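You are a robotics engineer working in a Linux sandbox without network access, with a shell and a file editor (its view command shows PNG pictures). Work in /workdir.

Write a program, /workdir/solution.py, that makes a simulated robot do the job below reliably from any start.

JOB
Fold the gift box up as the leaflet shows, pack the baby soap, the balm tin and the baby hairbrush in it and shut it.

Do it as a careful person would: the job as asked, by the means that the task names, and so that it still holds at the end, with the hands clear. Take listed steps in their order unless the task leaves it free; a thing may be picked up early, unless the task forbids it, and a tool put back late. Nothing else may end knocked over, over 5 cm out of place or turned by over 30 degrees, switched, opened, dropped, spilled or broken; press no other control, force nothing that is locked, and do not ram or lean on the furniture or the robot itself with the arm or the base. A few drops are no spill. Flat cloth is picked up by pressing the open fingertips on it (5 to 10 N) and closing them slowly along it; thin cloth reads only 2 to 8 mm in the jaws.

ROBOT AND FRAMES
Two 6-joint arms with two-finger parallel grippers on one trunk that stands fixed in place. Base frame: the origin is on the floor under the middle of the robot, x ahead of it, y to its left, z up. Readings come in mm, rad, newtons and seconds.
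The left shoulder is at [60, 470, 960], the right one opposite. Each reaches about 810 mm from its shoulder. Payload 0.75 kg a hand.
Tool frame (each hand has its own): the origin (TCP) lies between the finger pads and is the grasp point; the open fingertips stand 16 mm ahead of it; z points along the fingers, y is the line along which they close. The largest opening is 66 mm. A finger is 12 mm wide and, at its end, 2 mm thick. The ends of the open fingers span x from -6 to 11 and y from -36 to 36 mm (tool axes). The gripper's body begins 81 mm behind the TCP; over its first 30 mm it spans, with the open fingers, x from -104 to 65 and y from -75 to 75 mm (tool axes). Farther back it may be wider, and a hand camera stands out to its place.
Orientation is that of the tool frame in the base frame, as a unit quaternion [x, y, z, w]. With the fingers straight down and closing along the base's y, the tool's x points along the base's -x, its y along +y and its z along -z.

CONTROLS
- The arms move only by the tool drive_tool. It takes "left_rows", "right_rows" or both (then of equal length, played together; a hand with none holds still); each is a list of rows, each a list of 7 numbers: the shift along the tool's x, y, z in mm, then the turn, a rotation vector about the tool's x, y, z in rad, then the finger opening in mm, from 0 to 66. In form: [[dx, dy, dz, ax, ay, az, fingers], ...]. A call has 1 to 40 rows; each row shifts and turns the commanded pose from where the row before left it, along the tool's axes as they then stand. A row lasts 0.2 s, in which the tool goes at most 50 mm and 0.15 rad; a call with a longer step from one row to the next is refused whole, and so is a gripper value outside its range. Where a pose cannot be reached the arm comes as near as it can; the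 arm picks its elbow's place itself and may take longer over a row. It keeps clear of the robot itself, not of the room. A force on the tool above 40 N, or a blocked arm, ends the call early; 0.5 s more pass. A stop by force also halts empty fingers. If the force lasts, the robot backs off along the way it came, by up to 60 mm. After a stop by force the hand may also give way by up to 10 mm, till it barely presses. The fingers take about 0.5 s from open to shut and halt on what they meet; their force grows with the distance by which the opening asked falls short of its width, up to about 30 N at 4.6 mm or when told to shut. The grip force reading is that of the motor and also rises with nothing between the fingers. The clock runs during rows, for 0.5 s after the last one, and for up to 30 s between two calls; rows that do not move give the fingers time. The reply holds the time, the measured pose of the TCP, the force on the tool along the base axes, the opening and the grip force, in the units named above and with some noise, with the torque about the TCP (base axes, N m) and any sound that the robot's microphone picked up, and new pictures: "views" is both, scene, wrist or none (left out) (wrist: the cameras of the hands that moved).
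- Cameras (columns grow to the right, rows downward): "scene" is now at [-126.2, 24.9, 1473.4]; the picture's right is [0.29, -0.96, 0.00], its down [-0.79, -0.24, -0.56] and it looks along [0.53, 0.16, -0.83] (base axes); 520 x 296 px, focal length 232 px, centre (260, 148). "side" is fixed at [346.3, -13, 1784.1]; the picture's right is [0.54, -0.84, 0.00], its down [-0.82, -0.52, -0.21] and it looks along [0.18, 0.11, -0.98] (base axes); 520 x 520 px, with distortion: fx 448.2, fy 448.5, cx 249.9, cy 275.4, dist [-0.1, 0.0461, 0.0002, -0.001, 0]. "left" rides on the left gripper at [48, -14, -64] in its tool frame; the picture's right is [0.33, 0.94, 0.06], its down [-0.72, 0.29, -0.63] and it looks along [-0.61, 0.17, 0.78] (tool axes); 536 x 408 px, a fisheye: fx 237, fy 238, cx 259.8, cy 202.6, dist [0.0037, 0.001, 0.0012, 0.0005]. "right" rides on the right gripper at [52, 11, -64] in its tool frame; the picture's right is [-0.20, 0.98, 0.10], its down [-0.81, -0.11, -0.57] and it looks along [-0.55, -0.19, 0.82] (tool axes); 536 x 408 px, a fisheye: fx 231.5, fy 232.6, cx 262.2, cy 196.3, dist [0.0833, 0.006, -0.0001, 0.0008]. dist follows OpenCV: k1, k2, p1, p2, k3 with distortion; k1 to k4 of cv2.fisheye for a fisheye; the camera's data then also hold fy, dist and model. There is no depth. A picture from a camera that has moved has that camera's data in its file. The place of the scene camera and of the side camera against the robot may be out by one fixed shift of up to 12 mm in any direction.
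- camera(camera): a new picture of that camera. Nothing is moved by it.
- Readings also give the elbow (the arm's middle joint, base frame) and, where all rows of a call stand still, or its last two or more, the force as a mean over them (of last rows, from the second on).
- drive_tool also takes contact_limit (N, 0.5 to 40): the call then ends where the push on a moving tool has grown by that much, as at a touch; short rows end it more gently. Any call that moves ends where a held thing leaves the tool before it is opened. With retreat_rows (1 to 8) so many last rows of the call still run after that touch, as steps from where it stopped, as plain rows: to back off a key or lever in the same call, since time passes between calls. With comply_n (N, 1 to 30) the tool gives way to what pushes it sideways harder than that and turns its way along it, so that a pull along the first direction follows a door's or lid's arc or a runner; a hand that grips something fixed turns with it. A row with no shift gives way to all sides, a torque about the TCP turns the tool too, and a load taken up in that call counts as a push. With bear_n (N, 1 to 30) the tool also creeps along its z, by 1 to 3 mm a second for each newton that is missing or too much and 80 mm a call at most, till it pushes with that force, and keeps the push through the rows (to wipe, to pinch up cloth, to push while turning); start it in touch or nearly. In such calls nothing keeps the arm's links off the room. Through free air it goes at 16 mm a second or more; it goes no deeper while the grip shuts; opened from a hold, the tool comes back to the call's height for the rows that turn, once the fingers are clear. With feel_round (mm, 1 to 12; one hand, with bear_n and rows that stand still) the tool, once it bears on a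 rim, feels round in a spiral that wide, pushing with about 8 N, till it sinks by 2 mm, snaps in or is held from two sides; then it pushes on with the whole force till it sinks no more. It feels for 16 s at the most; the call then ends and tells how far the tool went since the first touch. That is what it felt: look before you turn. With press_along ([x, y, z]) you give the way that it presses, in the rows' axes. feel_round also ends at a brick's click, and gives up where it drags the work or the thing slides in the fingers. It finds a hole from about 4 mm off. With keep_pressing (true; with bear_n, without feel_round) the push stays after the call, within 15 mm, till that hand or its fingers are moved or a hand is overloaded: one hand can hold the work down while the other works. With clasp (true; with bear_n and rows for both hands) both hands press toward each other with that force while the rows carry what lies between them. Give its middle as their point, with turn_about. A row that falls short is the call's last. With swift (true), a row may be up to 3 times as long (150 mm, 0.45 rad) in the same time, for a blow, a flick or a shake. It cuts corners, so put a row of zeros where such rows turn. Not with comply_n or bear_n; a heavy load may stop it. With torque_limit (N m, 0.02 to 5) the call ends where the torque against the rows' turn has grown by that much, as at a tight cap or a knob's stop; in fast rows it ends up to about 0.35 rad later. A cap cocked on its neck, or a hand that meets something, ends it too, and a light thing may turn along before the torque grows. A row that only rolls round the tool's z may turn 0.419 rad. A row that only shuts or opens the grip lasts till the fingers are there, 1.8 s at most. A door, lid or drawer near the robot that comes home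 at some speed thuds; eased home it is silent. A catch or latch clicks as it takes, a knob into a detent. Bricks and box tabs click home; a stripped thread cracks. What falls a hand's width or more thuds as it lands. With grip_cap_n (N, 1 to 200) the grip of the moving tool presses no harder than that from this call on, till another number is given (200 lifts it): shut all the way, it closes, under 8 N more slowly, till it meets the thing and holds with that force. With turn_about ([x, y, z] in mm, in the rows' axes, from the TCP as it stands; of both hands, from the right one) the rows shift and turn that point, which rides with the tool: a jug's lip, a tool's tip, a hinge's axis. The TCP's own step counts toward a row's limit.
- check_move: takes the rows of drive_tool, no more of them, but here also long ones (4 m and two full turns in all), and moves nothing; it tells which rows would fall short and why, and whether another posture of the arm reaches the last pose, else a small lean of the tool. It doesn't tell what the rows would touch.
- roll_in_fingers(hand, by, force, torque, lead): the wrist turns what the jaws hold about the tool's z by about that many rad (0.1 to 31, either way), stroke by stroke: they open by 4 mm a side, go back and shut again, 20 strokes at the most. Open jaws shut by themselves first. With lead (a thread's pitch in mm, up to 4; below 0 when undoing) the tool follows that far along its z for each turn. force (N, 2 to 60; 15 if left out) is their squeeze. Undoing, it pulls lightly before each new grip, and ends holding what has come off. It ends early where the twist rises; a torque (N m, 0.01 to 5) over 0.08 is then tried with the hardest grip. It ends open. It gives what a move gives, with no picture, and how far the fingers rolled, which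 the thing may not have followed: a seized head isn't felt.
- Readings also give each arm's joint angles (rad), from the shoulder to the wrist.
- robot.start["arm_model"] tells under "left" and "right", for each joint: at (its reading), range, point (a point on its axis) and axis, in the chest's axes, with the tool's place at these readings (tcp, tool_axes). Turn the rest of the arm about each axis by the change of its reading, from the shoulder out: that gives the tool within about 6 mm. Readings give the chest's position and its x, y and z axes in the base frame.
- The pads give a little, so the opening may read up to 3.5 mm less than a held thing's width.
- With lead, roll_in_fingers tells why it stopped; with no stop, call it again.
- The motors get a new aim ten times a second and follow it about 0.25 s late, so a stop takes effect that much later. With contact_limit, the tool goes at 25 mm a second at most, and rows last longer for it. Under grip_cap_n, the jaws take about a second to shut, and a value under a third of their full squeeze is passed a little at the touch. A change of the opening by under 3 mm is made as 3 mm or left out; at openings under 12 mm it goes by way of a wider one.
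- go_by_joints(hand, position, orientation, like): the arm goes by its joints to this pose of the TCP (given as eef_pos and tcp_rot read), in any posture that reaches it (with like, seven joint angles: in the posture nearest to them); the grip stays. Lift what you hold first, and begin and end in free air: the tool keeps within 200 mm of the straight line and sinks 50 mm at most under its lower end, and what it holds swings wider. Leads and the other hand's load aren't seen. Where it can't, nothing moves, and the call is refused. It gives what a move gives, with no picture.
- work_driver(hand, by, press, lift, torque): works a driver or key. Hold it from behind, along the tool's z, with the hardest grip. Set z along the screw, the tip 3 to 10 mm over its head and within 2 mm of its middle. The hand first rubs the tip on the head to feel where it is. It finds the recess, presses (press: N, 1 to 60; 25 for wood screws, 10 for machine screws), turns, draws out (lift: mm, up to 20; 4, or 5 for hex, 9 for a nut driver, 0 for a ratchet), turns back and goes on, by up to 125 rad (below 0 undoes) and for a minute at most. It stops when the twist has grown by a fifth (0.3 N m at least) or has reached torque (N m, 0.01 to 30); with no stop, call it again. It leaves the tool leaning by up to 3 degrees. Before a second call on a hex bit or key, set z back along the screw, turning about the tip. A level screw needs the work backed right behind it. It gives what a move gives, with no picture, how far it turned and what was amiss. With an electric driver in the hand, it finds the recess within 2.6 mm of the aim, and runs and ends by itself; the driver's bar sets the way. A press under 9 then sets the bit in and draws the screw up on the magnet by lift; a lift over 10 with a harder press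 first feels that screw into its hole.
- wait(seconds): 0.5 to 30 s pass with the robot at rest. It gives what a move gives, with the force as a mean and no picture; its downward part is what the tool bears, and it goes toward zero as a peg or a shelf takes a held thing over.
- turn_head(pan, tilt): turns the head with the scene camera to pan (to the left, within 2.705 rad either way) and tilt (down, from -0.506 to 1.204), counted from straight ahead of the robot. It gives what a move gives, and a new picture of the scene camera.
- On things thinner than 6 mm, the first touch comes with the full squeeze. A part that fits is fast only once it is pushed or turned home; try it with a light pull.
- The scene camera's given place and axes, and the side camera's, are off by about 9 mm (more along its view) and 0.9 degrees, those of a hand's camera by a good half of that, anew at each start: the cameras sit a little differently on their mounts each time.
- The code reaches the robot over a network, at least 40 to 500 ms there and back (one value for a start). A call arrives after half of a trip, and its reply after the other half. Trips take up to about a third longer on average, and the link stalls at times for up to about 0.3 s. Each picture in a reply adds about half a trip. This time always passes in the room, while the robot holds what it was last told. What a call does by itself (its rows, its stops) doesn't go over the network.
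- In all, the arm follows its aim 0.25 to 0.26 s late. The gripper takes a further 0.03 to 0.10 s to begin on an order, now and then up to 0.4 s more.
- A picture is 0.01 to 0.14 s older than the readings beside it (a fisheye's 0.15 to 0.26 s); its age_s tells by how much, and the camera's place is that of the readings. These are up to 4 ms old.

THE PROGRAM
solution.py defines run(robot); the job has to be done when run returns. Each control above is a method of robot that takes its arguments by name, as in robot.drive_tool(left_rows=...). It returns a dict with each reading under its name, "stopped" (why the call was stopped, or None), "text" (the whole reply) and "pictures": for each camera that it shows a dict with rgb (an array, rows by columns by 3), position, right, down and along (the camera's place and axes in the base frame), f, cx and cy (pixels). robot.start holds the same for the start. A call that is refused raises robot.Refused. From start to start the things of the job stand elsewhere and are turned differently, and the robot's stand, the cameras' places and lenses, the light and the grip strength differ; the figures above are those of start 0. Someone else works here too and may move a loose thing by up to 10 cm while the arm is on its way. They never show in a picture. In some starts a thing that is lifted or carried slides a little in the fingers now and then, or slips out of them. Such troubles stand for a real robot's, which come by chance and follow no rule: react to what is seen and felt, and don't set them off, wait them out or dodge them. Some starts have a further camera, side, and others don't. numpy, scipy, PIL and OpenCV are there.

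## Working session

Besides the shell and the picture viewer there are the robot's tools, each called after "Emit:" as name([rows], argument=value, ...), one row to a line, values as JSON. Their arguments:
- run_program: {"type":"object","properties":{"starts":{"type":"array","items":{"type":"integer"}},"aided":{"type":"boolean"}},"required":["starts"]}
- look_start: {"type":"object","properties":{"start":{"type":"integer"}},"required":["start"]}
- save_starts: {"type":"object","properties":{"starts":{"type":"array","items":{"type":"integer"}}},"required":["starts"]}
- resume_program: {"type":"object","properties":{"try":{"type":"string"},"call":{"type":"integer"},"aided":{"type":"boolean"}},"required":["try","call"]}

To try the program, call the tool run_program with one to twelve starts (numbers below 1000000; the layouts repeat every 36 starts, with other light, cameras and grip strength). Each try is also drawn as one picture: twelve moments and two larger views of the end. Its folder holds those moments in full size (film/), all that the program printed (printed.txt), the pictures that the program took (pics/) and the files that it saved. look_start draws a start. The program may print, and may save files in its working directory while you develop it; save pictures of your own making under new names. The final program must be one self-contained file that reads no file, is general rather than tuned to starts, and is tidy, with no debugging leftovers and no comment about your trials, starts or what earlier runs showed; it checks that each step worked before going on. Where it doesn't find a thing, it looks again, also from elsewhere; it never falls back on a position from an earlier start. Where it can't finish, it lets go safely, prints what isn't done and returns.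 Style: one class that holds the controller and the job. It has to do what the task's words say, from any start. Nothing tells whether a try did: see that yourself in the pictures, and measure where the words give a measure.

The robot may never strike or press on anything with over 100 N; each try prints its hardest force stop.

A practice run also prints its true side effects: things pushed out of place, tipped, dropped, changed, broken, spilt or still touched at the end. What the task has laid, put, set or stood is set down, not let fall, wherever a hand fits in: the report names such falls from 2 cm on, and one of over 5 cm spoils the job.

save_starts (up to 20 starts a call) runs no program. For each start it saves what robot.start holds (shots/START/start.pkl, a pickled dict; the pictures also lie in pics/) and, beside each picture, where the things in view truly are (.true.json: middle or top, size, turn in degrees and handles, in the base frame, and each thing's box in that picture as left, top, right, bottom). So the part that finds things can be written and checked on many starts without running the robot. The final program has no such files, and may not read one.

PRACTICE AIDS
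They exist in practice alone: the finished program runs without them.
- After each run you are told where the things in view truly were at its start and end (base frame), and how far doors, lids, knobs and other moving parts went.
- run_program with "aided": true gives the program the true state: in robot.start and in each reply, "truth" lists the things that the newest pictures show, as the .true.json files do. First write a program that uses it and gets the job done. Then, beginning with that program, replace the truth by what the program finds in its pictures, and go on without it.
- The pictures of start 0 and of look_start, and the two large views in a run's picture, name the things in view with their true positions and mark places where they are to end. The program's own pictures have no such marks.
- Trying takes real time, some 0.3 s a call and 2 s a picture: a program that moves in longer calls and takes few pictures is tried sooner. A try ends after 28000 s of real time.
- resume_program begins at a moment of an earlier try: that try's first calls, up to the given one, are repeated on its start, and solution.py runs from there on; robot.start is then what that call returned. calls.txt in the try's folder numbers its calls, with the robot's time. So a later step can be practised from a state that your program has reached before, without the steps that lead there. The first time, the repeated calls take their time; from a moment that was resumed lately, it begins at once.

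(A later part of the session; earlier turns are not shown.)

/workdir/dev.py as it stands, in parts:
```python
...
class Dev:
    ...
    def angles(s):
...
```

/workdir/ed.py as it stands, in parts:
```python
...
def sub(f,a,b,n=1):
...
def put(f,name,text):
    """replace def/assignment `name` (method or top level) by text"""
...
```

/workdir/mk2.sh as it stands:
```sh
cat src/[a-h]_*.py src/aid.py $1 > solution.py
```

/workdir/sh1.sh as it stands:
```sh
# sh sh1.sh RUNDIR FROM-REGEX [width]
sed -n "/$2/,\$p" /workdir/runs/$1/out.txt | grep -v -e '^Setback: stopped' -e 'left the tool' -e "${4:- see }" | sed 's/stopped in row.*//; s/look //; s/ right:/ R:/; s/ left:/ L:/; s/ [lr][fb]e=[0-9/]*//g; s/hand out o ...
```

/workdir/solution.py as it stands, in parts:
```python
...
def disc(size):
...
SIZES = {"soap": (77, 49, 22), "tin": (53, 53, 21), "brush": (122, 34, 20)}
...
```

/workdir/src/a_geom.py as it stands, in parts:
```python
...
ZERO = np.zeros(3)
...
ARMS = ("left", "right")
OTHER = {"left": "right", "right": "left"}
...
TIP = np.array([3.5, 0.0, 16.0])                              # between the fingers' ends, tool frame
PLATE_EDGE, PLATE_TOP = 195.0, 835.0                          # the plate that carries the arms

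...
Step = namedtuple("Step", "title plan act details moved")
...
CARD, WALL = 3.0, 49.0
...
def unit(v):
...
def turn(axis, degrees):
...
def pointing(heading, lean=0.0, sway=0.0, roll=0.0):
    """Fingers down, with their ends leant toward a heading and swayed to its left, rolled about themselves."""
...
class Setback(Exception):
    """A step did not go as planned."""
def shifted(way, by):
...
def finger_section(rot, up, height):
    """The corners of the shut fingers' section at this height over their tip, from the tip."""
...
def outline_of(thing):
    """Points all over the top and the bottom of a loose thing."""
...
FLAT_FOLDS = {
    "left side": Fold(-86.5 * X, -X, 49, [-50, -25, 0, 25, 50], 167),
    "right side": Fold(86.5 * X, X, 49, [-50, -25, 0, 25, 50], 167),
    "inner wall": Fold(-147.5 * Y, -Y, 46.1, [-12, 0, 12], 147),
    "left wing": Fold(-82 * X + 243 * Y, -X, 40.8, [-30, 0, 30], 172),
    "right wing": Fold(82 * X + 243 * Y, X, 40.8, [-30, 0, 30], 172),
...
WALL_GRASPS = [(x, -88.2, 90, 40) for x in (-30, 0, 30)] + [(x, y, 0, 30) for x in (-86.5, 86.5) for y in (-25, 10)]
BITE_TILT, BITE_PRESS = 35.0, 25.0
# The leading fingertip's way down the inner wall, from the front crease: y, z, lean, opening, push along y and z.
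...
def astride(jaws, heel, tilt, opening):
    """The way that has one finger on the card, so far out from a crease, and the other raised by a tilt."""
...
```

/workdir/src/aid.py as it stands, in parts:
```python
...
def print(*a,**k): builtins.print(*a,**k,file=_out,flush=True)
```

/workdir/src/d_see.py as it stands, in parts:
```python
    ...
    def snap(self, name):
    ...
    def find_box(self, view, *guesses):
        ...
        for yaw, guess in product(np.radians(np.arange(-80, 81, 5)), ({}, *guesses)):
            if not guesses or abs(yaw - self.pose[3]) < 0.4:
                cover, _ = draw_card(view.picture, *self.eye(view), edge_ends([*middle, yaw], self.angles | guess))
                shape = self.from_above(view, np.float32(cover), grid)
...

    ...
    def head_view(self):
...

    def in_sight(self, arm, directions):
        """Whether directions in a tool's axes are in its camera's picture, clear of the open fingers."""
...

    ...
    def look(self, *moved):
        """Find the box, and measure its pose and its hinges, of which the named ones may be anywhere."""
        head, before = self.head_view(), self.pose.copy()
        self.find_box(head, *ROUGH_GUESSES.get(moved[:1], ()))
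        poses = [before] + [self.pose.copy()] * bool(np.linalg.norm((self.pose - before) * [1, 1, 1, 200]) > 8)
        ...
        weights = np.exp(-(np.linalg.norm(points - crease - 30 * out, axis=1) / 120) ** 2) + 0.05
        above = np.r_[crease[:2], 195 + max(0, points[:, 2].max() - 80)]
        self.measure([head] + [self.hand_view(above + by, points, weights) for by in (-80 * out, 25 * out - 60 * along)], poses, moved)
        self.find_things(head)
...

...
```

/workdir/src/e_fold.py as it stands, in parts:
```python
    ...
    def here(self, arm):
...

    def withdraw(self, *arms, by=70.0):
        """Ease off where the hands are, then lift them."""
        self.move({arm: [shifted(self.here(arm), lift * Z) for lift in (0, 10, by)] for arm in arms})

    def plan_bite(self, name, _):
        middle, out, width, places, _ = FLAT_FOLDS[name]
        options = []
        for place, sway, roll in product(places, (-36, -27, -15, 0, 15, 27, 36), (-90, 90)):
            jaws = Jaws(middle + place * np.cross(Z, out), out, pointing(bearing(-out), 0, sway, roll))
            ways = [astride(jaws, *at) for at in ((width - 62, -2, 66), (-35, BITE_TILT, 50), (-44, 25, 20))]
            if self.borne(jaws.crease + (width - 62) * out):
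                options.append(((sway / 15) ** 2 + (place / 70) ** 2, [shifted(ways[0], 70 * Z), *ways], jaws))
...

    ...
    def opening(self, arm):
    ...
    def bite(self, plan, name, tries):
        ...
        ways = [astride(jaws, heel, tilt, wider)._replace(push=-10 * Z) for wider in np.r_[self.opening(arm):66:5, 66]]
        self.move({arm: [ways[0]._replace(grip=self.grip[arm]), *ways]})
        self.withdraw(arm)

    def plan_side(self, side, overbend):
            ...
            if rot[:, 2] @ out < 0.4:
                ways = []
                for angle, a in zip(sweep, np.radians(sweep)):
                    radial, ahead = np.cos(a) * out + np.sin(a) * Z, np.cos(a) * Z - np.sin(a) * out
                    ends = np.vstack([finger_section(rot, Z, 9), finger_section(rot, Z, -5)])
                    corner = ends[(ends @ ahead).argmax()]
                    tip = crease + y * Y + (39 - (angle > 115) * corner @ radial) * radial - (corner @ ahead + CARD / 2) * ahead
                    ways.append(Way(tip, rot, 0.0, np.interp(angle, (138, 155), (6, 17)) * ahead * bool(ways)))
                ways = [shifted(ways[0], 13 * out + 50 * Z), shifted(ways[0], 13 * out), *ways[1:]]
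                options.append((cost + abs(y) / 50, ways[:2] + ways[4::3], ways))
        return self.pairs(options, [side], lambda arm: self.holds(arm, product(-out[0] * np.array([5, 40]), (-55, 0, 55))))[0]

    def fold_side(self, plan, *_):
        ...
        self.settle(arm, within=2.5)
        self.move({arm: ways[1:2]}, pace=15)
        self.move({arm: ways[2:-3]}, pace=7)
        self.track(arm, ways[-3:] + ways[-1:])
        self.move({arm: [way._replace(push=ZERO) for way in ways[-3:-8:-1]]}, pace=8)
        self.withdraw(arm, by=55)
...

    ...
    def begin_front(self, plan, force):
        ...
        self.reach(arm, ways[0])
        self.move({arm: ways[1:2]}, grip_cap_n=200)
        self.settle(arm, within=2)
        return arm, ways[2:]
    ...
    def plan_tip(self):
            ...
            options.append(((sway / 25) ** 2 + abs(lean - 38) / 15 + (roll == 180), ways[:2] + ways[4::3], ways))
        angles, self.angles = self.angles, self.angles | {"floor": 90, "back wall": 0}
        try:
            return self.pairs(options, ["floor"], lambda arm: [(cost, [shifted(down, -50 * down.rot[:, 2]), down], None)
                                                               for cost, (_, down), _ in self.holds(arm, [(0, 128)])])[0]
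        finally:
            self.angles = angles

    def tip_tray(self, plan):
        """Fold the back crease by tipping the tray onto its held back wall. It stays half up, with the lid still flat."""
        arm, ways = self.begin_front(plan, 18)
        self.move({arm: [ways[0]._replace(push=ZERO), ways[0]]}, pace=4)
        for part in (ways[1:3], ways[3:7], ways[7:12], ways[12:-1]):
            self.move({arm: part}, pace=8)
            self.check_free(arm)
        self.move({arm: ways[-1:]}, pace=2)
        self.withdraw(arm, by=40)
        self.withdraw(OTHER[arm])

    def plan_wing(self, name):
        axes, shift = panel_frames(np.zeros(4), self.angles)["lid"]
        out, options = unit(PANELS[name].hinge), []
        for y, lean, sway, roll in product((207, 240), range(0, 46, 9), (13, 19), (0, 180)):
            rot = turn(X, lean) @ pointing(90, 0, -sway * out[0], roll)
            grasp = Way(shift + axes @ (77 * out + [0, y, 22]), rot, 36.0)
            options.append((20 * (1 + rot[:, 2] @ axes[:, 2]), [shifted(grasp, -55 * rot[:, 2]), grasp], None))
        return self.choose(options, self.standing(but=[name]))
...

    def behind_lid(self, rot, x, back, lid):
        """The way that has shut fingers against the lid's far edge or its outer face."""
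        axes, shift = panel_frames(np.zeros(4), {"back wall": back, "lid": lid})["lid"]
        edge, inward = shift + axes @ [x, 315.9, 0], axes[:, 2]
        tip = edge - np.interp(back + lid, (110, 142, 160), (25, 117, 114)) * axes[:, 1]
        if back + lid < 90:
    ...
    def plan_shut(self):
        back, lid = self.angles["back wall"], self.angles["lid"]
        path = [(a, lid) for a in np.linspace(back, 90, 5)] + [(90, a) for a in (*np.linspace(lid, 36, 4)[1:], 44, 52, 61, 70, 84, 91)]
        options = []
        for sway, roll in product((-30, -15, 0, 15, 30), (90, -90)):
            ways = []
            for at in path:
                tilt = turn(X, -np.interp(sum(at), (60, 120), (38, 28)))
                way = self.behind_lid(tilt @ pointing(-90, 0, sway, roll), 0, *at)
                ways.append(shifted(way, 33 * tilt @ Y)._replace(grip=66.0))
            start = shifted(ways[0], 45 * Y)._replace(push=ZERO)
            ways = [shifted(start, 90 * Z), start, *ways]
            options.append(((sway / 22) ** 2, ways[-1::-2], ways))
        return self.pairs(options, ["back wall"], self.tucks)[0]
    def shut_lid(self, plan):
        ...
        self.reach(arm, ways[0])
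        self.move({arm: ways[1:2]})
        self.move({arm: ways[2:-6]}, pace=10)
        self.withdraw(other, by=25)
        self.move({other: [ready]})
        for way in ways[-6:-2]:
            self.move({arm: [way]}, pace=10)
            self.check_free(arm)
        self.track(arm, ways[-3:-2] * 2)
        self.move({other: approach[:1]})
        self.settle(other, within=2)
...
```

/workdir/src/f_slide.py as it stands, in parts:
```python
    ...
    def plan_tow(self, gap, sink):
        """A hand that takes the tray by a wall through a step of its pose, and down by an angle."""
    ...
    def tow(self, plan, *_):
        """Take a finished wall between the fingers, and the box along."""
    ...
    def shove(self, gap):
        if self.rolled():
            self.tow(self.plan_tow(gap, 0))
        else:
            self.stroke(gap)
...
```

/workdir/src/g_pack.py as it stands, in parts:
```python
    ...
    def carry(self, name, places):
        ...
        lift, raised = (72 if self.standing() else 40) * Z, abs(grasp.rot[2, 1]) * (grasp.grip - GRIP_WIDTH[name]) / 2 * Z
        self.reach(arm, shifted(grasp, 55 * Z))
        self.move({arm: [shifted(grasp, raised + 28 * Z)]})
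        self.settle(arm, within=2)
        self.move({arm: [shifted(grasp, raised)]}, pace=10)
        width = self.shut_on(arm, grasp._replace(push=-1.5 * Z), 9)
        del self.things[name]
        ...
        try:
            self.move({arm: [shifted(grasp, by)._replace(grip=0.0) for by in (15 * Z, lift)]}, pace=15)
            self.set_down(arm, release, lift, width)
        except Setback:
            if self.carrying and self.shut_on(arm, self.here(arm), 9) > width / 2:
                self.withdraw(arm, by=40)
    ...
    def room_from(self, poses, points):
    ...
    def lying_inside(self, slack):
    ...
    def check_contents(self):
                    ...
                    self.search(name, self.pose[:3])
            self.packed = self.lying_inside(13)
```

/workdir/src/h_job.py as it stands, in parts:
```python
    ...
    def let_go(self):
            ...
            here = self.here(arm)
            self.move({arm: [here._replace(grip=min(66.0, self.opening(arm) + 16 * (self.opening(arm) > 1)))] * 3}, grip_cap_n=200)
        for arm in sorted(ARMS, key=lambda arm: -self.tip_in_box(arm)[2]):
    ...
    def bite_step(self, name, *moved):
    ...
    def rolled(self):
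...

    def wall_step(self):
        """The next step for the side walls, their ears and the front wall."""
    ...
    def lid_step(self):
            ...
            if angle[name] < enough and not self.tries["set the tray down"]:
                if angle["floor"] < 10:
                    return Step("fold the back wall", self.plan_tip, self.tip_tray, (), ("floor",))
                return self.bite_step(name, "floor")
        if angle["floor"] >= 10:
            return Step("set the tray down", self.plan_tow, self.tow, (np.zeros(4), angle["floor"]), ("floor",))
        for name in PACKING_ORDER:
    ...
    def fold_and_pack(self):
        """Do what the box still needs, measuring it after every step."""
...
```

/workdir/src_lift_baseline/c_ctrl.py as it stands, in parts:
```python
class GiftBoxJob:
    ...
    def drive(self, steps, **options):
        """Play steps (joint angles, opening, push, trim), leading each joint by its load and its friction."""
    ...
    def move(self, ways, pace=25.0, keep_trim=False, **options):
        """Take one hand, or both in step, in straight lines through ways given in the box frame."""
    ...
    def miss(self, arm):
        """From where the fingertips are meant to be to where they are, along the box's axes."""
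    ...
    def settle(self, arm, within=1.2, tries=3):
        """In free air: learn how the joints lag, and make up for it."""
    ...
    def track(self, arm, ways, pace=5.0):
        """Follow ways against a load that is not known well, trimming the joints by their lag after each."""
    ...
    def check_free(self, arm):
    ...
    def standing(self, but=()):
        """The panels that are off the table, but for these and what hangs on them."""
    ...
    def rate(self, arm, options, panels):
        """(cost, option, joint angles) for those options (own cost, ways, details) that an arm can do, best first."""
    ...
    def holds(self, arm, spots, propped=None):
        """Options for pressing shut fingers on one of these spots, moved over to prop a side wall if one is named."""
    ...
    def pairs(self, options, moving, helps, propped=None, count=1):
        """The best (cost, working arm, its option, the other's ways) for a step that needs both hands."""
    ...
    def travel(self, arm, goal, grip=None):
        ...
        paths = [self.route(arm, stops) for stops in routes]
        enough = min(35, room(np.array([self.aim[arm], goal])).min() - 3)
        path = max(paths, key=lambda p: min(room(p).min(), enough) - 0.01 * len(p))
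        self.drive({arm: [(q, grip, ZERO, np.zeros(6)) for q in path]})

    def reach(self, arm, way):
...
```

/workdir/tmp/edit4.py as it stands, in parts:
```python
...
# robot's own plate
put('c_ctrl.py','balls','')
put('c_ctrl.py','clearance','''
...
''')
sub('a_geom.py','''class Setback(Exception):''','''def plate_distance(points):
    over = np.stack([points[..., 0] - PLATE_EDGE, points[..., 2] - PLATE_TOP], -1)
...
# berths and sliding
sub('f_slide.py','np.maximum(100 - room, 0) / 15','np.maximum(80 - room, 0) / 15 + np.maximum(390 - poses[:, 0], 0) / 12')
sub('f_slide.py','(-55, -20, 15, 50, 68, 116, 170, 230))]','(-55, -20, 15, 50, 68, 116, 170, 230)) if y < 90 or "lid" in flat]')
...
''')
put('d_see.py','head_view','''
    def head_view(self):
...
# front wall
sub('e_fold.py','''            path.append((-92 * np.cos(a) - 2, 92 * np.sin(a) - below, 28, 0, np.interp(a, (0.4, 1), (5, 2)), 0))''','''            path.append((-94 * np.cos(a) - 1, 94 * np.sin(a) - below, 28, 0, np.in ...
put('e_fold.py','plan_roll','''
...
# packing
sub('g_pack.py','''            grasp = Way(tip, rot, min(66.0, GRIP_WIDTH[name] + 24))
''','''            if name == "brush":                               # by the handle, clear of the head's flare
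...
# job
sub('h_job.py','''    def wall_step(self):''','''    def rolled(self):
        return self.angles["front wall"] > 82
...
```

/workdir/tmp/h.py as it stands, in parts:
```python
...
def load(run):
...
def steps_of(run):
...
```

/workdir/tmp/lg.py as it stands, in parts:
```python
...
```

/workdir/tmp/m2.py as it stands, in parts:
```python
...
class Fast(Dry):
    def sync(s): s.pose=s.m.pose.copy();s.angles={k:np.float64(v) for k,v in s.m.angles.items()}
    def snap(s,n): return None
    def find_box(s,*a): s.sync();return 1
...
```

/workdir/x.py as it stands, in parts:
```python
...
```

```bash
cd /workdir && export OMP_NUM_THREADS=1; sed -n '/^1240/,$p' runs/103_start195/out.txt | grep -v '^   [0-9]' | grep -v ' see ' | sed 's/ [lr][fb]e=[-0-9/]*//g' | cut -c1-110; python tmp/lg.py 103_start195 1260 1275 left | cut -c1-90
```

```text
1240 back wall 5 right: 1250 look floor=35 rs=90 lid=3/-1
1264 flap 0 left:    ! 1271 row 24 (left hand): the arm was blocked (hand on something outside)
Setback: stopped in row 24 (left hand): the arm was blocked (hand on something outside); the commanded pose is
1282 look d(-116,18,0,-14) bw=31 flap=50/59
1282 head sees brush moved to 313,155 0.67
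1299 laid brush 312,137,-17
1299 pack the brush 1 right: 1308 look d(2,6,-0,1) bw=29/32 lid=2/-2 flap=54/59
1329 laid soap 326,60,73
1329 pack the soap 1 right: 1338 look bw=28/32 lid=4/-2
1356 laid tin 247,75,163
1356 pack the tin 1 right: 1365 look bw=28/32 lid=4/-2
1393 shut the lid 4 left: 1403 look bw=88 lid=90/95 rw=100/95 flap=72/85
The box is folded, packed and shut.
end 1404 cpu 315
1260 drive 2856.4 l(407,324,760) F(-2,1,26) w40.0 g0.0 
1261 drive 2858.5 l(408,310,759) F(-3,1,28) w25.0 g0.1 
1262 drive 2859.7 l(408,309,759) F(-6,4,31) w24.6 g0.1 
1263 drive 2863.9 l(409,325,771) F(-2,0,14) w64.3 g0.1 
1264 drive 2866.4 l(410,325,842) F(1,1,-2) w65.9 g0.0 
1265 drive 2869.3 l(262,418,1087) F(2,0,2) w65.9 g0.0 
1266 wait 2870.4 l(262,418,1087) F(1,0,0) w65.9 g0.1 
1268 drive 2874.2 l(458,338,905) F(-2,0,0) w65.9 g0.0 
1269 wait 2875.4 l(458,338,905) F(-2,2,1) w65.9 g0.0 
1271 drive 2881.2 l(372,347,903) F(-2,1,0) w65.9 g0.4 stopped in row 24 (left hand): the a
1272 drive 2882.8 l(372,347,903) F(-2,0,-0) w65.9 g0.3 
1273 drive 2884.5 l(372,347,903) F(-1,0,0) w65.9 g0.3 
1274 drive 2887.8 l(265,418,1086) F(0,0,0) w65.9 g0.0 
1275 wait 2888.9 l(265,418,1086) F(1,0,-2) w65.9 g0.1 
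```

```bash
cd /workdir && export OMP_NUM_THREADS=1; sh mk2.sh x.py; cat > tmp/q1.py <<'E'
exec(open('/workdir/tmp/h.py').read())
for st in (182,188,190,195,196,207,213):
    L,j=load(f'103_start{st}');z0=None;last=0;S=steps_of(f'103_start{st}');out=[]
    for i,e in enumerate(L):
        for t in e['r'].get('truth') or []:
            if t['name']=='gift box':
                z0=z0 or t['centre'][2];up=t['centre'][2]-z0>25
                if last and not up:
                    s=[x for x in S if x[0]<=i+12][-1];out.append(f"{prev}-{i} {list(e['r']['pictures'])} after {s[0]} {s[1]}")
                last=up;prev=i
    print(st,*[o for o in out if 'back wall' not in o and 'tray' not in o],sep=' | ')
E
python tmp/q1.py
```

```text
182 | 888-889 [] after 889 right wing | 1001-1002 [] after 999 right wing
188 | 800-801 [] after 801 right wing | 814-815 [] after 801 right wing | 1075-1076 [] after 1076 flap
190 | 894-895 [] after 895 right wing | 1053-1054 [] after 1053 left wing
195 | 892-893 [] after 893 right wing | 1162-1163 [] after 1163 flap | 1263-1264 [] after 1264 flap
196 | 861-862 [] after 862 right wing | 1033-1034 [] after 1034 left wing
207 | 782-783 [] after 783 right wing | 1043-1044 [] after 1044 flap
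213 | 910-911 [] after 911 right wing | 926-927 [] after 911 right wing
```

```bash
cd /workdir && export OMP_NUM_THREADS=1; python - <<'E'
from ed import *
# controller
sub('c_ctrl.py','''        enough = min(35, room(np.array([self.aim[arm], goal])).min() - 3)
''','''        enough = min(18 if self.carrying else 35, room(np.array([self.aim[arm], goal])).min() - 3)
''')
sub('c_ctrl.py','''        self.drive({arm: [(q, grip, ZERO, np.zeros(6)) for q in path]})
''','''        self.drive({arm: [(q, grip, ZERO, np.zeros(6)) for q in path]}, grip_cap_n=GENTLE if self.carrying else FIRM)
''')
sub('a_geom.py','''PLATE_EDGE, PLATE_TOP''','''GENTLE, FIRM = 9, 200                                         # caps on the grip's force
PLATE_EDGE, PLATE_TOP''')
# folding
put('e_fold.py','withdraw','''    def withdraw(self, *arms, by=70.0):
        """Ease off where the hands are, then lift them."""
        self.move({arm: [shifted(self.here(arm), lift * Z) for lift in (0, 10, by)] for arm in arms})
        if min(self.miss(arm)[2] for arm in arms) < -28:
            raise Setback("a finger is caught")
''')
sub('e_fold.py','''            ways = [astride(jaws, *at) for at in ((width - 62, -2, 66), (-35, BITE_TILT, 50), (-44, 25, 20))]
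''','''            ways = [astride(jaws, *at) for at in stages]
''')
sub('e_fold.py','''        middle, out, width, places, _ = FLAT_FOLDS[name]
        options = []
''','''        middle, out, width, places, _ = FLAT_FOLDS[name]
        stages, options = [(width - 62, -2, 66), (-35, BITE_TILT, 50), (-44, 25, 20)], []
        if self.tipped():
            stages.append((-35, RELEASE_TILT, 66))
''')
sub('e_fold.py','''        self.move({arm: [ways[0]._replace(grip=self.grip[arm]), *ways]})
''','''        if self.tipped():                                     # the least pull on the edge would rock the box
            ways.append(astride(jaws, heel, RELEASE_TILT, 66)._replace(push=-10 * Z))
        self.move({arm: [ways[0]._replace(grip=self.grip[arm]), *ways]})
''')
sub('a_geom.py','BITE_TILT, BITE_PRESS = 35.0, 25.0','BITE_TILT, RELEASE_TILT, BITE_PRESS = 35.0, 42.0, 25.0')
sub('e_fold.py','''                ways = []
                for angle, a in zip(sweep, np.radians(sweep)):
                    radial, ahead = np.cos(a) * out + np.sin(a) * Z, np.cos(a) * Z - np.sin(a) * out
                    ends = np.vstack([finger_section(rot, Z, 9), finger_section(rot, Z, -5)])
                    corner = ends[(ends @ ahead).argmax()]
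                    tip = crease + y * Y + (39 - (angle > 115) * corner @ radial) * radial - (corner @ ahead + CARD / 2) * ahead
''','''                ends, ways = np.vstack([finger_section(rot, Z, 15), finger_section(rot, Z, -5)]) * [1, 0, 1], []
                for angle, a in zip(sweep, np.radians(sweep)):
                    radial, ahead = np.cos(a) * out + np.sin(a) * Z, np.cos(a) * Z - np.sin(a) * out
                    corner = ends[(ends @ ahead).argmax()]    # the flank meets the wall's edge, or the tip its face
                    tip = crease + y * Y + (47 if corner[2] > 10 else 39) * radial - CARD / 2 * ahead - corner
''')
sub('e_fold.py','''options.append((cost + abs(y) / 50, ways[:2] + ways[4::3], ways))''','''options.append((cost + abs(y) / 50 + max(0, -(ends @ out).min() - 10) / 2, ways[:2] + ways[4::3], ways))''')
sub('e_fold.py','''        self.move({arm: ways[1:2]}, pace=15)
        self.move({arm: ways[2:-3]}, pace=7)
''','''        self.move({arm: ways[1:2]}, pace=15)
        self.settle(arm, within=2.5, tries=2)
        self.move({arm: ways[2:-3]}, pace=7)
''')
sub('e_fold.py','''        angles, self.angles = self.angles, self.angles | {"floor": 90, "back wall": 0}
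        try:
            return self.pairs(options, ["floor"], lambda arm: [(cost, [shifted(down, -50 * down.rot[:, 2]), down], None)
                                                               for cost, (_, down), _ in self.holds(arm, [(0, 128)])])[0]
''','''        holds = {}
        for arm in ARMS:                                      # the way in has to be free before the tray is tipped
            ways_in = [(cost, [shifted(down, -by * down.rot[:, 2]) for by in (65, 45)], down)
                       for cost, (_, down), _ in self.holds(arm, [(0, 128)])]
            holds[arm] = [(cost, [ways[0], down], None) for _, (cost, ways, down), _ in self.rate(arm, ways_in, self.standing())]
        angles, self.angles = self.angles, self.angles | {"floor": 90, "back wall": 0}
        try:
            return self.pairs(options, ["floor"], holds.get)[0]
''')
put('e_fold.py','tip_tray','''    def tip_tray(self, plan):
        """Fold the back crease by tipping the tray onto its held back wall, and work the crease until it has set.

        The tray then stays half up, so that the lid still lies flat for its wings and flap to be folded.
        """
        arm, ways = self.begin_front(plan, 18)
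        up, down = ways[:12], ways[12:-1]
        self.move({arm: [ways[0]._replace(push=ZERO), ways[0]]}, pace=4)
        for part in (up[1:3], up[3:7], up[7:], down):
            self.move({arm: part}, pace=8)
            self.check_free(arm)
        for part in [down[::-1] + up[-1:], down] * 11:
            self.move({arm: part}, pace=13)
            self.check_free(arm)
        self.move({arm: ways[-1:]}, pace=2)
        self.withdraw(arm, by=40)
        self.withdraw(OTHER[arm])
''')
sub('e_fold.py','''        path = [(a, lid) for a in np.linspace(back, 90, 5)] + [(90, a) for a in (*np.linspace(lid, 36, 4)[1:], 44, 52, 61, 70, 84, 91)]
        options = []
''','''        swings, options = np.r_[np.linspace(back + lid, 126, 8), 134, 142, 150, 157, 160, 174, 181], []
        backs = np.interp(swings, (back + lid, 90 + min(91, 2 * lid)), (back, 90))    # a lid folded before gives way at once
''')
sub('e_fold.py','''            for at in path:
                tilt = turn(X, -np.interp(sum(at), (60, 120), (38, 28)))
                way = self.behind_lid(tilt @ pointing(-90, 0, sway, roll), 0, *at)
''','''            for swing, back in zip(swings, backs):
                tilt = turn(X, -np.interp(swing, (60, 120), (38, 28)))
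                way = self.behind_lid(tilt @ pointing(-90, 0, sway, roll), back, swing - back)
''')
sub('e_fold.py','def behind_lid(self, rot, x, back, lid):','def behind_lid(self, rot, back, lid):')
sub('e_fold.py','axes @ [x, 315.9, 0]','axes @ [0, 315.9, 0]')
sub('e_fold.py','(110, 142, 160), (25, 117, 114)','(110, 142, 157, 160), (25, 120, 120, 114)')
sub('e_fold.py','''            options.append(((sway / 22) ** 2, ways[-1::-2], ways))''','''            options.append(((sway / 22) ** 2, ways[:2] + ways[2::2], ways))''')
sub('e_fold.py','''ways[2:-6]}, pace=10)''','''ways[2:-7]}, pace=10)''')
sub('e_fold.py','''        for way in ways[-6:-2]:
            self.move({arm: [way]}, pace=10)
            self.check_free(arm)
        self.track(arm, ways[-3:-2] * 2)
''','''        for way in ways[-7:-2] + ways[-3:-2]:                 # the rear finger comes down behind the back wall
            self.track(arm, [way], pace=10)
            self.check_free(arm)
''')
sub('e_fold.py','''        self.move({arm: ways[1:2]}, grip_cap_n=200)
''','''        self.move({arm: ways[1:2]})
''')
# seeing
sub('d_see.py','''            if not guesses or abs(yaw - self.pose[3]) < 0.4:
''','''            if not (guesses or self.rolled()) or abs(yaw - self.pose[3]) < 0.4:
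''')
sub('d_see.py','''    def in_sight(self''','''    def still_view(self):
        """A view of the head once the card has stopped springing back."""
        view = self.head_view()
        for _ in range(6):
            self.reading = self.robot.wait(seconds=12)
            before, view = view, self.snap("scene")
            if not cv2.erode(np.uint8(abs(view.card - before.card) > 1.5), disc(3)).any():
                break
        return view

    def in_sight(self''')
sub('d_see.py','''        head, before = self.head_view(), self.pose.copy()
''','''        head, before = self.still_view() if "back wall" in moved else self.head_view(), self.pose.copy()
''')
sub('d_see.py','''        above = np.r_[crease[:2], 195 + max(0, points[:, 2].max() - 80)]
''','''        top = points[:, 2].max() + 35 * (len(moved) > 1 and self.angles["back wall"] > 10)
        above = np.r_[crease[:2], max(195, top + 115)]
''')
sub('f_slide.py','''            self.tow(self.plan_tow(gap, 0))
''','''            gap = np.r_[gap[:3], np.clip(gap[3], -0.5, 0.5)]
            self.tow(self.plan_tow(gap, 0))
            self.pose = self.pose + gap / 2                   # until it is seen
''')
# carrying
sub('g_pack.py','''        self.reach(arm, shifted(grasp, 55 * Z))
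''','''        nearer = ZERO
        if abs(grasp.rot[2, 1]) > 0.35:                       # so slanted a grip may not last, so it first draws the thing in
            room = self.room_from([self.pose], outline_of(self.things[name]))
            nearer = -np.clip(room - 10, 0, 40) * unit(grasp.rot[:, 2] * [1, 1, 0])
        self.reach(arm, shifted(grasp, 55 * Z))
''')
sub('g_pack.py','''[shifted(grasp, by)._replace(grip=0.0) for by in (15 * Z, lift)]''','''[shifted(grasp, nearer + by)._replace(grip=0.0) for by in (ZERO, 15 * Z, lift)]''')
sub('g_pack.py','push=-1.5 * Z), 9)','push=-1.5 * Z), GENTLE)')
sub('g_pack.py','self.here(arm), 9)','self.here(arm), GENTLE)')
sub('g_pack.py','''            self.packed = self.lying_inside(13)
''','''            self.packed = {name for name in SIZES if name in self.lying_inside(11 + 2 * self.tries[f"pack the {name}"])}
''')
# job
sub('h_job.py','self.opening(arm) + 16 * (self.opening(arm) > 1))','self.opening(arm) + 16)')
sub('h_job.py','''    def wall_step(self):''','''    def tipped(self):
        return self.angles["floor"] > 10

    def wall_step(self):''')
sub('h_job.py','''                if angle["floor"] < 10:
                    return Step("fold the back wall", self.plan_tip, self.tip_tray, (), ("floor",))
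                return self.bite_step(name, "floor")
        if angle["floor"] >= 10:
''','''                if self.tipped():
                    return self.bite_step(name, "floor")
                if angle["back wall"] + angle["lid"] > 33 and self.tries["tip the tray up"] < 2 * self.tries["fold the back wall"]:
                    return Step("tip the tray up", self.plan_tow, self.tow, (np.zeros(4), -42), ("floor",))
                return Step("fold the back wall", self.plan_tip, self.tip_tray, (), ("floor",))
        if self.tipped():
''')
import glob,re
for f in glob.glob('src/[a-h]_*.py'):
    s=open(f).read();open(f,'w').write(s.replace('grip_cap_n=200','grip_cap_n=FIRM'))
E
cat xr.py > x2.py && cat >> x2.py <<'E'

RESUMES=[('103_start207',666)]
def body(j,run_,call):
    j.last_step=('fold the flap',1)
    try: j.fold_and_pack()
    except SystemError: pass
    j.last_step=None
    def down():
        j.tow(j.plan_tow(np.zeros(4),j.angles['floor']));print('down',end=' ');j.look('floor')
    down();j.tow(j.plan_tow(np.zeros(4),-42));print('up',end=' ');j.look('floor')
    if j.tipped(): down()
    j.tries['tip the tray up']=2
    j.fold_and_pack()
E
sh mk2.sh x2.py; python -c "import ast;ast.parse(open('solution.py').read())"; cp solution.py tmp/keep.py; sh mk2.sh x.py; (timeout 560 python tmp/m2.py 0 > tmp/o1.txt 2>&1 &) ; timeout 560 python tmp/m2.py 2 > tmp/o2.txt 2>&1; sleep 20; cat tmp/o1.txt tmp/o2.txt; sh mk2.sh x2.py
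```

```text
 0: > 490,-20,0; > 475,-60,-15; > 475,-20,0; ftrbe 33; b@-4,56,0,8; s@36,-20,90,7; 
 2: brush 19 630,-110; > 385,-40,0; > 400,-20,15; ftlbe 24; 413 tow from 400,-20,750,15 gap -15,-20,0,-15 1 left; b@48,12,90,15; s@-28,-32,0,4; t@-40,44,150,3; File "<string>", line 1998, in insist
  File "<string>", line 1998, in <genexpr>
  File "<string>", line 1919, in attempt
  File "<string>", line 2059, in look
  File "<string>", line 1116, in look
  File "<string>", line 1042, in still_view
AttributeError: 'NoneType' object has no attribute 'card'
```

```bash
cd /workdir && sed -i 's/    def snap(s,n): return None/    def snap(s,n): return None\n    def still_view(s): return s.head_view()/' tmp/m2.py
```

```text
(no output)
```

Emit:
resume_program(try="103_start207", call=666, aided=true)

```text
start 207: the program ran to its end; ended at 3138 s after 556 calls; force stops 1, the hardest at 47 N; side effects: none; picture: runs/106_start207/film.png
truly, at the start (base frame, mm): gift box middle [401.0, 158.0, 735.0], turned -6.0 degrees; baby soap middle [316.0, -126.0, 745.0], turned 115.0 degrees; gift box inside top [401.0, 159.0, 737.0], turned -6.0 degrees; balm tin middle [496.0, -125.0, 744.0], turned 2.0 degrees; baby hairbrush middle [629.0, 84.0, 744.0], turned 81.0 degrees; gift box inner wall middle [385.0, -13.0, 735.0], turned to 0.0 degrees (shut 90.0, open 0.0); gift box wall top middle [387.0, 14.0, 735.0], turned to -0.0 degrees (shut 90.0, open 0.0); gift box front wall middle [390.0, 42.0, 735.0], turned to -0.0 degrees (shut 90.0, open 0.0); gift box right front ear middle [500.0, 30.0, 735.0], turned to -0.0 degrees (shut 90.0, open 0.0); gift box left front ear middle [279.0, 52.0, 735.0], turned to -0.0 degrees (shut 90.0,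 open 0.0); gift box back wall middle [412.0, 274.0, 735.0], turned to -0.0 degrees (shut 90.0, open 0.0); gift box left side middle [290.0, 169.0, 735.0], turned to 0.0 degrees (shut 90.0, open 0.0); gift box left back ear middle [302.0, 284.0, 735.0], turned to 0.0 degrees (shut 90.0, open 0.0); gift box right side middle [512.0, 147.0, 735.0], turned to 0.0 degrees (shut 90.0, open 0.0); gift box right back ear middle [523.0, 262.0, 735.0], turned to 0.0 degrees (shut 90.0, open 0.0); gift box lid middle [423.0, 384.0, 735.0], turned to 0.0 degrees (shut 90.0, open 0.0)
truly, at the end (base frame, mm): gift box middle [443.0, 27.0, 735.0], turned 7.0 degrees; baby soap middle [484.0, 10.0, 748.0], turned -84.0 degrees; gift box inside top [443.0, 29.0, 737.0], turned 7.0 degrees; baby hairbrush middle [437.0, 78.0, 747.0], turned 15.0 degrees; gift box left back ear middle [373.0, 107.0, 760.0], turned to 89.4 degrees (shut 90.0, open 0.0); gift box lid middle [442.0, 34.0, 781.0], turned to 94.6 degrees (shut 90.0, open 0.0); gift box left lid wing middle [363.0, 21.0, 762.0], turned to 95.2 degrees (shut 90.0, open 0.0); gift box left side middle [357.0, 16.0, 760.0], turned to 89.6 degrees (shut 90.0, open 0.0); gift box back wall middle [431.0, 119.0, 760.0], turned to 87.6 degrees (shut 90.0, open 0.0); gift box right back ear middle [490.0, 123.0, 760.0], turned to 89.6 degrees (shut 90.0, open 0.0); gift box wall top middle [454.0, -61.0, 784.0], turned to 89.1 degrees (shut 90.0, open 0.0); gift box right lid wing middle [522.0, 42.0, 762.0], turned to 95.8 degrees (shut 90.0, open 0.0); gift box lid flap middle [453.0, -52.0, 758.0], turned to 85.1 degrees (shut 90.0, open 0.0); gift box inner wall middle [454.0, -57.0, 760.0], turned to 90.1 degrees (shut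 90.0, open 0.0); gift box right side middle [529.0, 38.0, 760.0], turned to 89.6 degrees (shut 90.0, open 0.0); gift box front wall middle [455.0, -64.0, 760.0], turned to 89.4 degrees (shut 90.0, open 0.0)
truly, parts that move: gift box inner wall turns from 90 (shut) to 0 (open) degrees: 0 at the start, 0 to 90.1 on the way, 90.1 at the end; gift box wall top turns from 90 (shut) to 0 (open) degrees: -0 at the start, -0 to 90.6 on the way, 89.1 at the end; gift box front wall turns from 90 (shut) to 0 (open) degrees: -0 at the start, -0 to 90.5 on the way, 89.4 at the end; gift box right front ear turns from 90 (shut) to 0 (open) degrees: -0 at the start, -0 to 89.6 on the way, 89.6 at the end; gift box left front ear turns from 90 (shut) to 0 (open) degrees: -0 at the start, -0 to 89.6 on the way, 89.6 at the end; gift box back wall turns from 90 (shut) to 0 (open) degrees: -0 at the start, -0 to 91.3 on the way, 87.6 at the end; gift box left side turns from 90 (shut) to 0 (open) degrees: 0 at the start, 0 to 91.1 on the way, 89.6 at the end; gift box left back ear turns from 90 (shut) to 0 (open) degrees: 0 at the start, 0 to 110.8 on the way, 89.4 at the end
```

```bash
cd /workdir && sh sh1.sh 106_start207 . 100
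```

```text
703 back wall 4 R: 714 floor=36
726 right wing 2 L: 735 rw=23/20
748 right wing 1 L: 757 rw=38/36
767 right wing 1 L: 776 rw=73
   ! 783 row 6 (left hand): 47 N 
783 right wing 1 L: Setback: 
796 d(4,3,0,8) rs=94/90 bw=31 rw=82/77
833 back wall 15 R: 844 floor=39 rs=90 rw=78
858 right wing 0 L: 867 floor=37 rw=99/96
881 left wing 3 L: 890 lw=25
900 left wing 3 L: 909 lw=41/39
919 left wing 2 L: 928 lw=77/74
939 left wing 2 L: 948 lw=95
960 flap 0 L: 969 rs=92/89 rw=101/96 flap=26/23
down 985 d(4,2,0,-0) floor=1 bw=32/36 lid=3/-1 lw=94 rw=100/96
up 1001 d(-1,4,0,-2) floor=38 bw=-3 lid=3/-1 rw=101/96
down 1018 floor=0 bw=32/37 lid=4/-1 rw=100/96
1025 tip the tray up 3 L: 1034 d(-2,1,-0,-1) floor=38 bw=-4 lid=4/-1 rw=100/96
1047 flap 0 L: 1056 rs=92/89 fw=93 lid=4/-0 rw=100/96 flap=36
1067 flap 0 L: 1076 rs=92/89 lid=4/-1 rw=102/96 flap=66
1084 set the tray down 3 L: 1093 d(4,-0,-0,-0) floor=-0 fw=90 bw=32/37 lid=5/-1 lw=95 rw=101/96
1110 laid brush 436,84,7
1110 pack the brush 3 R: 1119 bw=31/36 lid=4/-1
1137 laid soap 480,14,277
1137 pack the soap 3 R: 1146 bw=31/36 lid=4/-1
1168 laid tin 402,-8,37
1168 pack the tin 3 R: 1177 bw=31/36 lid=4/-1
1209 shut the lid 2 L: 1222 d(3,-10,-0,0) bw=85/88 rw=104/96 flap=65/85
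end 1222 cpu 114
```

```bash
cd /workdir && cat x.py && cat mk2.sh && cat src/aid.py && wc src/*.py && cat fl.sh sh1.sh
```

```text
def run(robot):
    j=Aided(robot);j.loud=['back wall','tray']
    try:
        j.work()
    except Exception:
        import traceback;print(traceback.format_exc()[-600:])
    j.save()
cat src/[a-h]_*.py src/aid.py $1 > solution.py

import pickle, time, copy, builtins, glob
np.set_printoptions(precision=2, suppress=True, linewidth=200)
class Logged:
    def __init__(s, robot): s.robot=robot; s.start=robot.start; s.Refused=robot.Refused; s.log=[dict(tag='start',r=robot.start)]; s.base=0
    def __getattr__(s, name):
        def call(**k):
            r=getattr(s.robot,name)(**k); s.log.append(dict(tag=name,r=r))
            if name=='drive_tool':
                if r['stopped']: print('   !',s.base+len(s.log)-1,r['stopped'][11:].replace('the force on the tool passed its limit at ','').split(';')[0].split('(the')[0])
                for l in r['text'].split('\n'):
                    if 'reach' in l or 'heard' in l: print('   !',s.base+len(s.log)-1,l[:160])
            return r
        return call
def tname(n): return n[9:].replace('lid wing','wing').replace('lid flap','flap')
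def short(n): return ''.join(w[0] for w in n.split()) if ' ' in n else n
I=lambda a,f='%.0f':','.join(f%x for x in a)
NAMES=dict(soap='baby soap',tin='balm tin',brush='baby hairbrush')
class Aided(GiftBoxJob):
    verbose=False;cheat=False
    def __init__(s, robot, resume=None):
        super().__init__(Logged(robot));s.T={}
        if resume:
            L=pickle.load(open(glob.glob(f'/workdir/runs/{resume[0]}*')[0]+'/log.pkl','rb'))
            s.restore([e for e in L if e.get('call')==resume[1]][-1]);s.robot.base=resume[1]
            for e in L: s.lens.update({n:{k:v for k,v in p.items() if k!='rgb'} for n,p in e['r'].get('pictures',{}).items()})
    def restore(s,e):
        s.__dict__.update(copy.deepcopy(e['state']));s.cost=[0];s.things={k:Thing(*t) for k,t in s.things.items()}
    def n(s): return s.robot.base+len(s.robot.log)-1
    def state(s): return {**copy.deepcopy({k:v for k,v in s.__dict__.items() if k not in('robot','things','blind','verbose','cheat','loud','last_step')}),'blind':dict(s.blind),'things':{k:tuple(t) for k,t in s.things.items()}}
    def mark(s, tag): s.robot.log[-1].update(mark=tag,call=s.n(),state=s.state())
    def snap(s,name):
        v=super().snap(name)
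        if name=='scene': s.T={}
        s.T.update({t['name']:t for t in s.robot.log[-1]['r'].get('truth') or []});return v
    def move(s,ways,*a,**k):
        super().move(ways,*a,**k)
        if s.verbose:
            T={}
            for c in [*ways,'scene']: T.update({t['name']:t for t in s.robot.camera(camera=c).get('truth') or []})
            R=spin(Z,s.pose[3])
            print('  ',s.n(),*[f"{a[0]}:({I(s.tip_in_box(a))}) m({I(s.miss(a))}) F({I(np.array(s.reading[a+'_force'])@R)}) w{s.opening(a):.0f}" for a in ways],*[f"{short(tname(n))}={t['now']:.0f}" for n,t in sorted(T.items()) if 'now' in t and abs(t['now']-s.angles[tname(n)])>3])
    def calibrate(s,*a):
        super().calibrate(*a);b=s.T.get('gift box',{'centre':s.pose[:3]})
        print(s.n(),'cal',I(s.pose*[1,1,1,57.3]),'err',I(s.pose[:3]-b['centre']),*[I(np.degrees(s.offsets[a]),'%.1f')+' '+I(s.shift[a]) for a in ARMS],'cpu %.0f'%time.process_time());s.mark('cal')
    def look(s,*a): s.was=s.pose.copy();return super().look(*a)
    def measure(s,views,poses,moved):
        s.robot.log[-1].update(before=s.state(),moved=moved,views=[(v.name,v.picture,v.joints) for v in views]);p=s.was;A=dict(s.angles)
        super().measure(views,poses,moved);T={tname(n):t['now'] for n,t in s.T.items() if 'now' in t}
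        if s.angles['floor']>5 and 'back wall' in T: T['floor']=T.pop('back wall')
        print(s.n(),'look',*(['d('+I((s.pose-p)*[1,1,1,57.3])+')'] if abs((s.pose-p)*[1,1,1,150]).max()>3 else []),*[f"{short(n)}={a:.0f}"+(f"/{T[n]:.0f}" if abs(T.get(n,a)-a)>1.5 else '') for n,a in s.angles.items() if abs(T.get(n,a)-a)>3 or abs(a-A[n])>3 or n in moved[:1]])
        if s.cheat: s.angles.update(T)
        s.mark('look')
    def spot(s,view,name,*a):
        s.robot.log[-1].setdefault('spots',[]).append((s.state(),(view.name,view.picture,view.joints),name,a));ok=super().spot(view,name,*a);t=s.things.get(name);T=s.T.get(NAMES[name]);b=s.T.get('gift box')
        print(s.n(),'see',name,t and I([*t.centre[:2],t.heading]),'%.2f'%s.last,t and T and b and 'err '+I([*(s.in_box(t.centre)-(np.array(T['centre'])-b['centre'])@spin(Z,s.pose[3]))[:2],(t.heading-T['yaw']+180)%360-180][:2+(name!='tin')]) or '');return ok
    def adopt(s,name,found,*a):
        s.last=max([0]+[f[0] for f in found]);b=s.things.get(name);super().adopt(name,found,*a)
        if b and np.linalg.norm(s.things[name].centre-b.centre)>25: print(s.n(),'head sees',name,'moved to',I(s.things[name].centre[:2]),'%.2f'%s.last)
    def carry(s,name,places):
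        super().carry(name,places);t=s.things[name];print(s.n(),'laid',name,I([*t.centre[:2],t.heading]));s.mark('laid')
    def plan_slide(s,gap):
        r=super().plan_slide(gap);print(s.n(),'slide from',I(s.pose*[1,1,1,57.3]),'gap',I(gap*[1,1,1,57.3]),*[a[0]+'('+I(w[1].tip[:2])+')%.0f'%np.linalg.norm(w[-1].tip-w[1].tip) for a,w in r.items()]);s.mark('slide');return r
    def plan_tow(s,gap,sink):
        r=super().plan_tow(gap,sink);sink or print(s.n(),'tow from',I(s.pose*[1,1,1,57.3]),'gap',I(gap*[1,1,1,57.3]),'%.0f'%r[0],r[1]);return r
    def do(s,step):
        p=step.plan
        def plan(*a):
            r=p(*a);s.cost=r[:2];return r
        if s.last_step and s.tries[s.last_step[0]]>s.last_step[1]: raise SystemError('halt')
        s.verbose=any(w in step.title for w in s.loud)
        try: super().do(step._replace(plan=plan))
        finally: s.verbose=False;print(s.n(),step.title.replace('fold the ',''),'%.0f'%s.cost[0],*s.cost[1:],end=': ')
    cost=[0];loud=();last_step=None
    def save(s): print('end',s.n(),'cpu %.0f'%time.process_time());pickle.dump(s.robot.log,open('log.pkl','wb'))
_out=open('out.txt','w')
def print(*a,**k): builtins.print(*a,**k,file=_out,flush=True)
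   278   2099  13814 src/a_geom.py
    77    356   5795 src/aid.py
   262   2003  14605 src/b_pix.py
   296   1982  16756 src/c_ctrl.py
   308   2262  19251 src/d_see.py
   395   2751  22232 src/e_fold.py
   124    895   7087 src/f_slide.py
   215   1511  12843 src/g_pack.py
   135    723   6779 src/h_job.py
  2090  14582 119162 total
# anomalies of a run prefix
for d in /workdir/runs/$1*; do echo "== $(basename $d)"; grep -v '^   [0-9]' $d/out.txt | grep -v '^Setback: stopped' | grep -E "${2:-!|Setback|Giving|rror|^end|after|shut}" | sed 's/stopped in row.*//' | cut -c1-${3:-120}; done
# sh sh1.sh RUNDIR FROM-REGEX [width]
sed -n "/$2/,\$p" /workdir/runs/$1/out.txt | grep -v -e '^Setback: stopped' -e 'left the tool' -e "${4:- see }" | sed 's/stopped in row.*//; s/look //; s/ right:/ R:/; s/ left:/ L:/; s/ [lr][fb]e=[0-9/]*//g; s/hand out of reach, approached as far as the arm can: row [-0-9, ]*//' | cut -c1-${3:-110}
```

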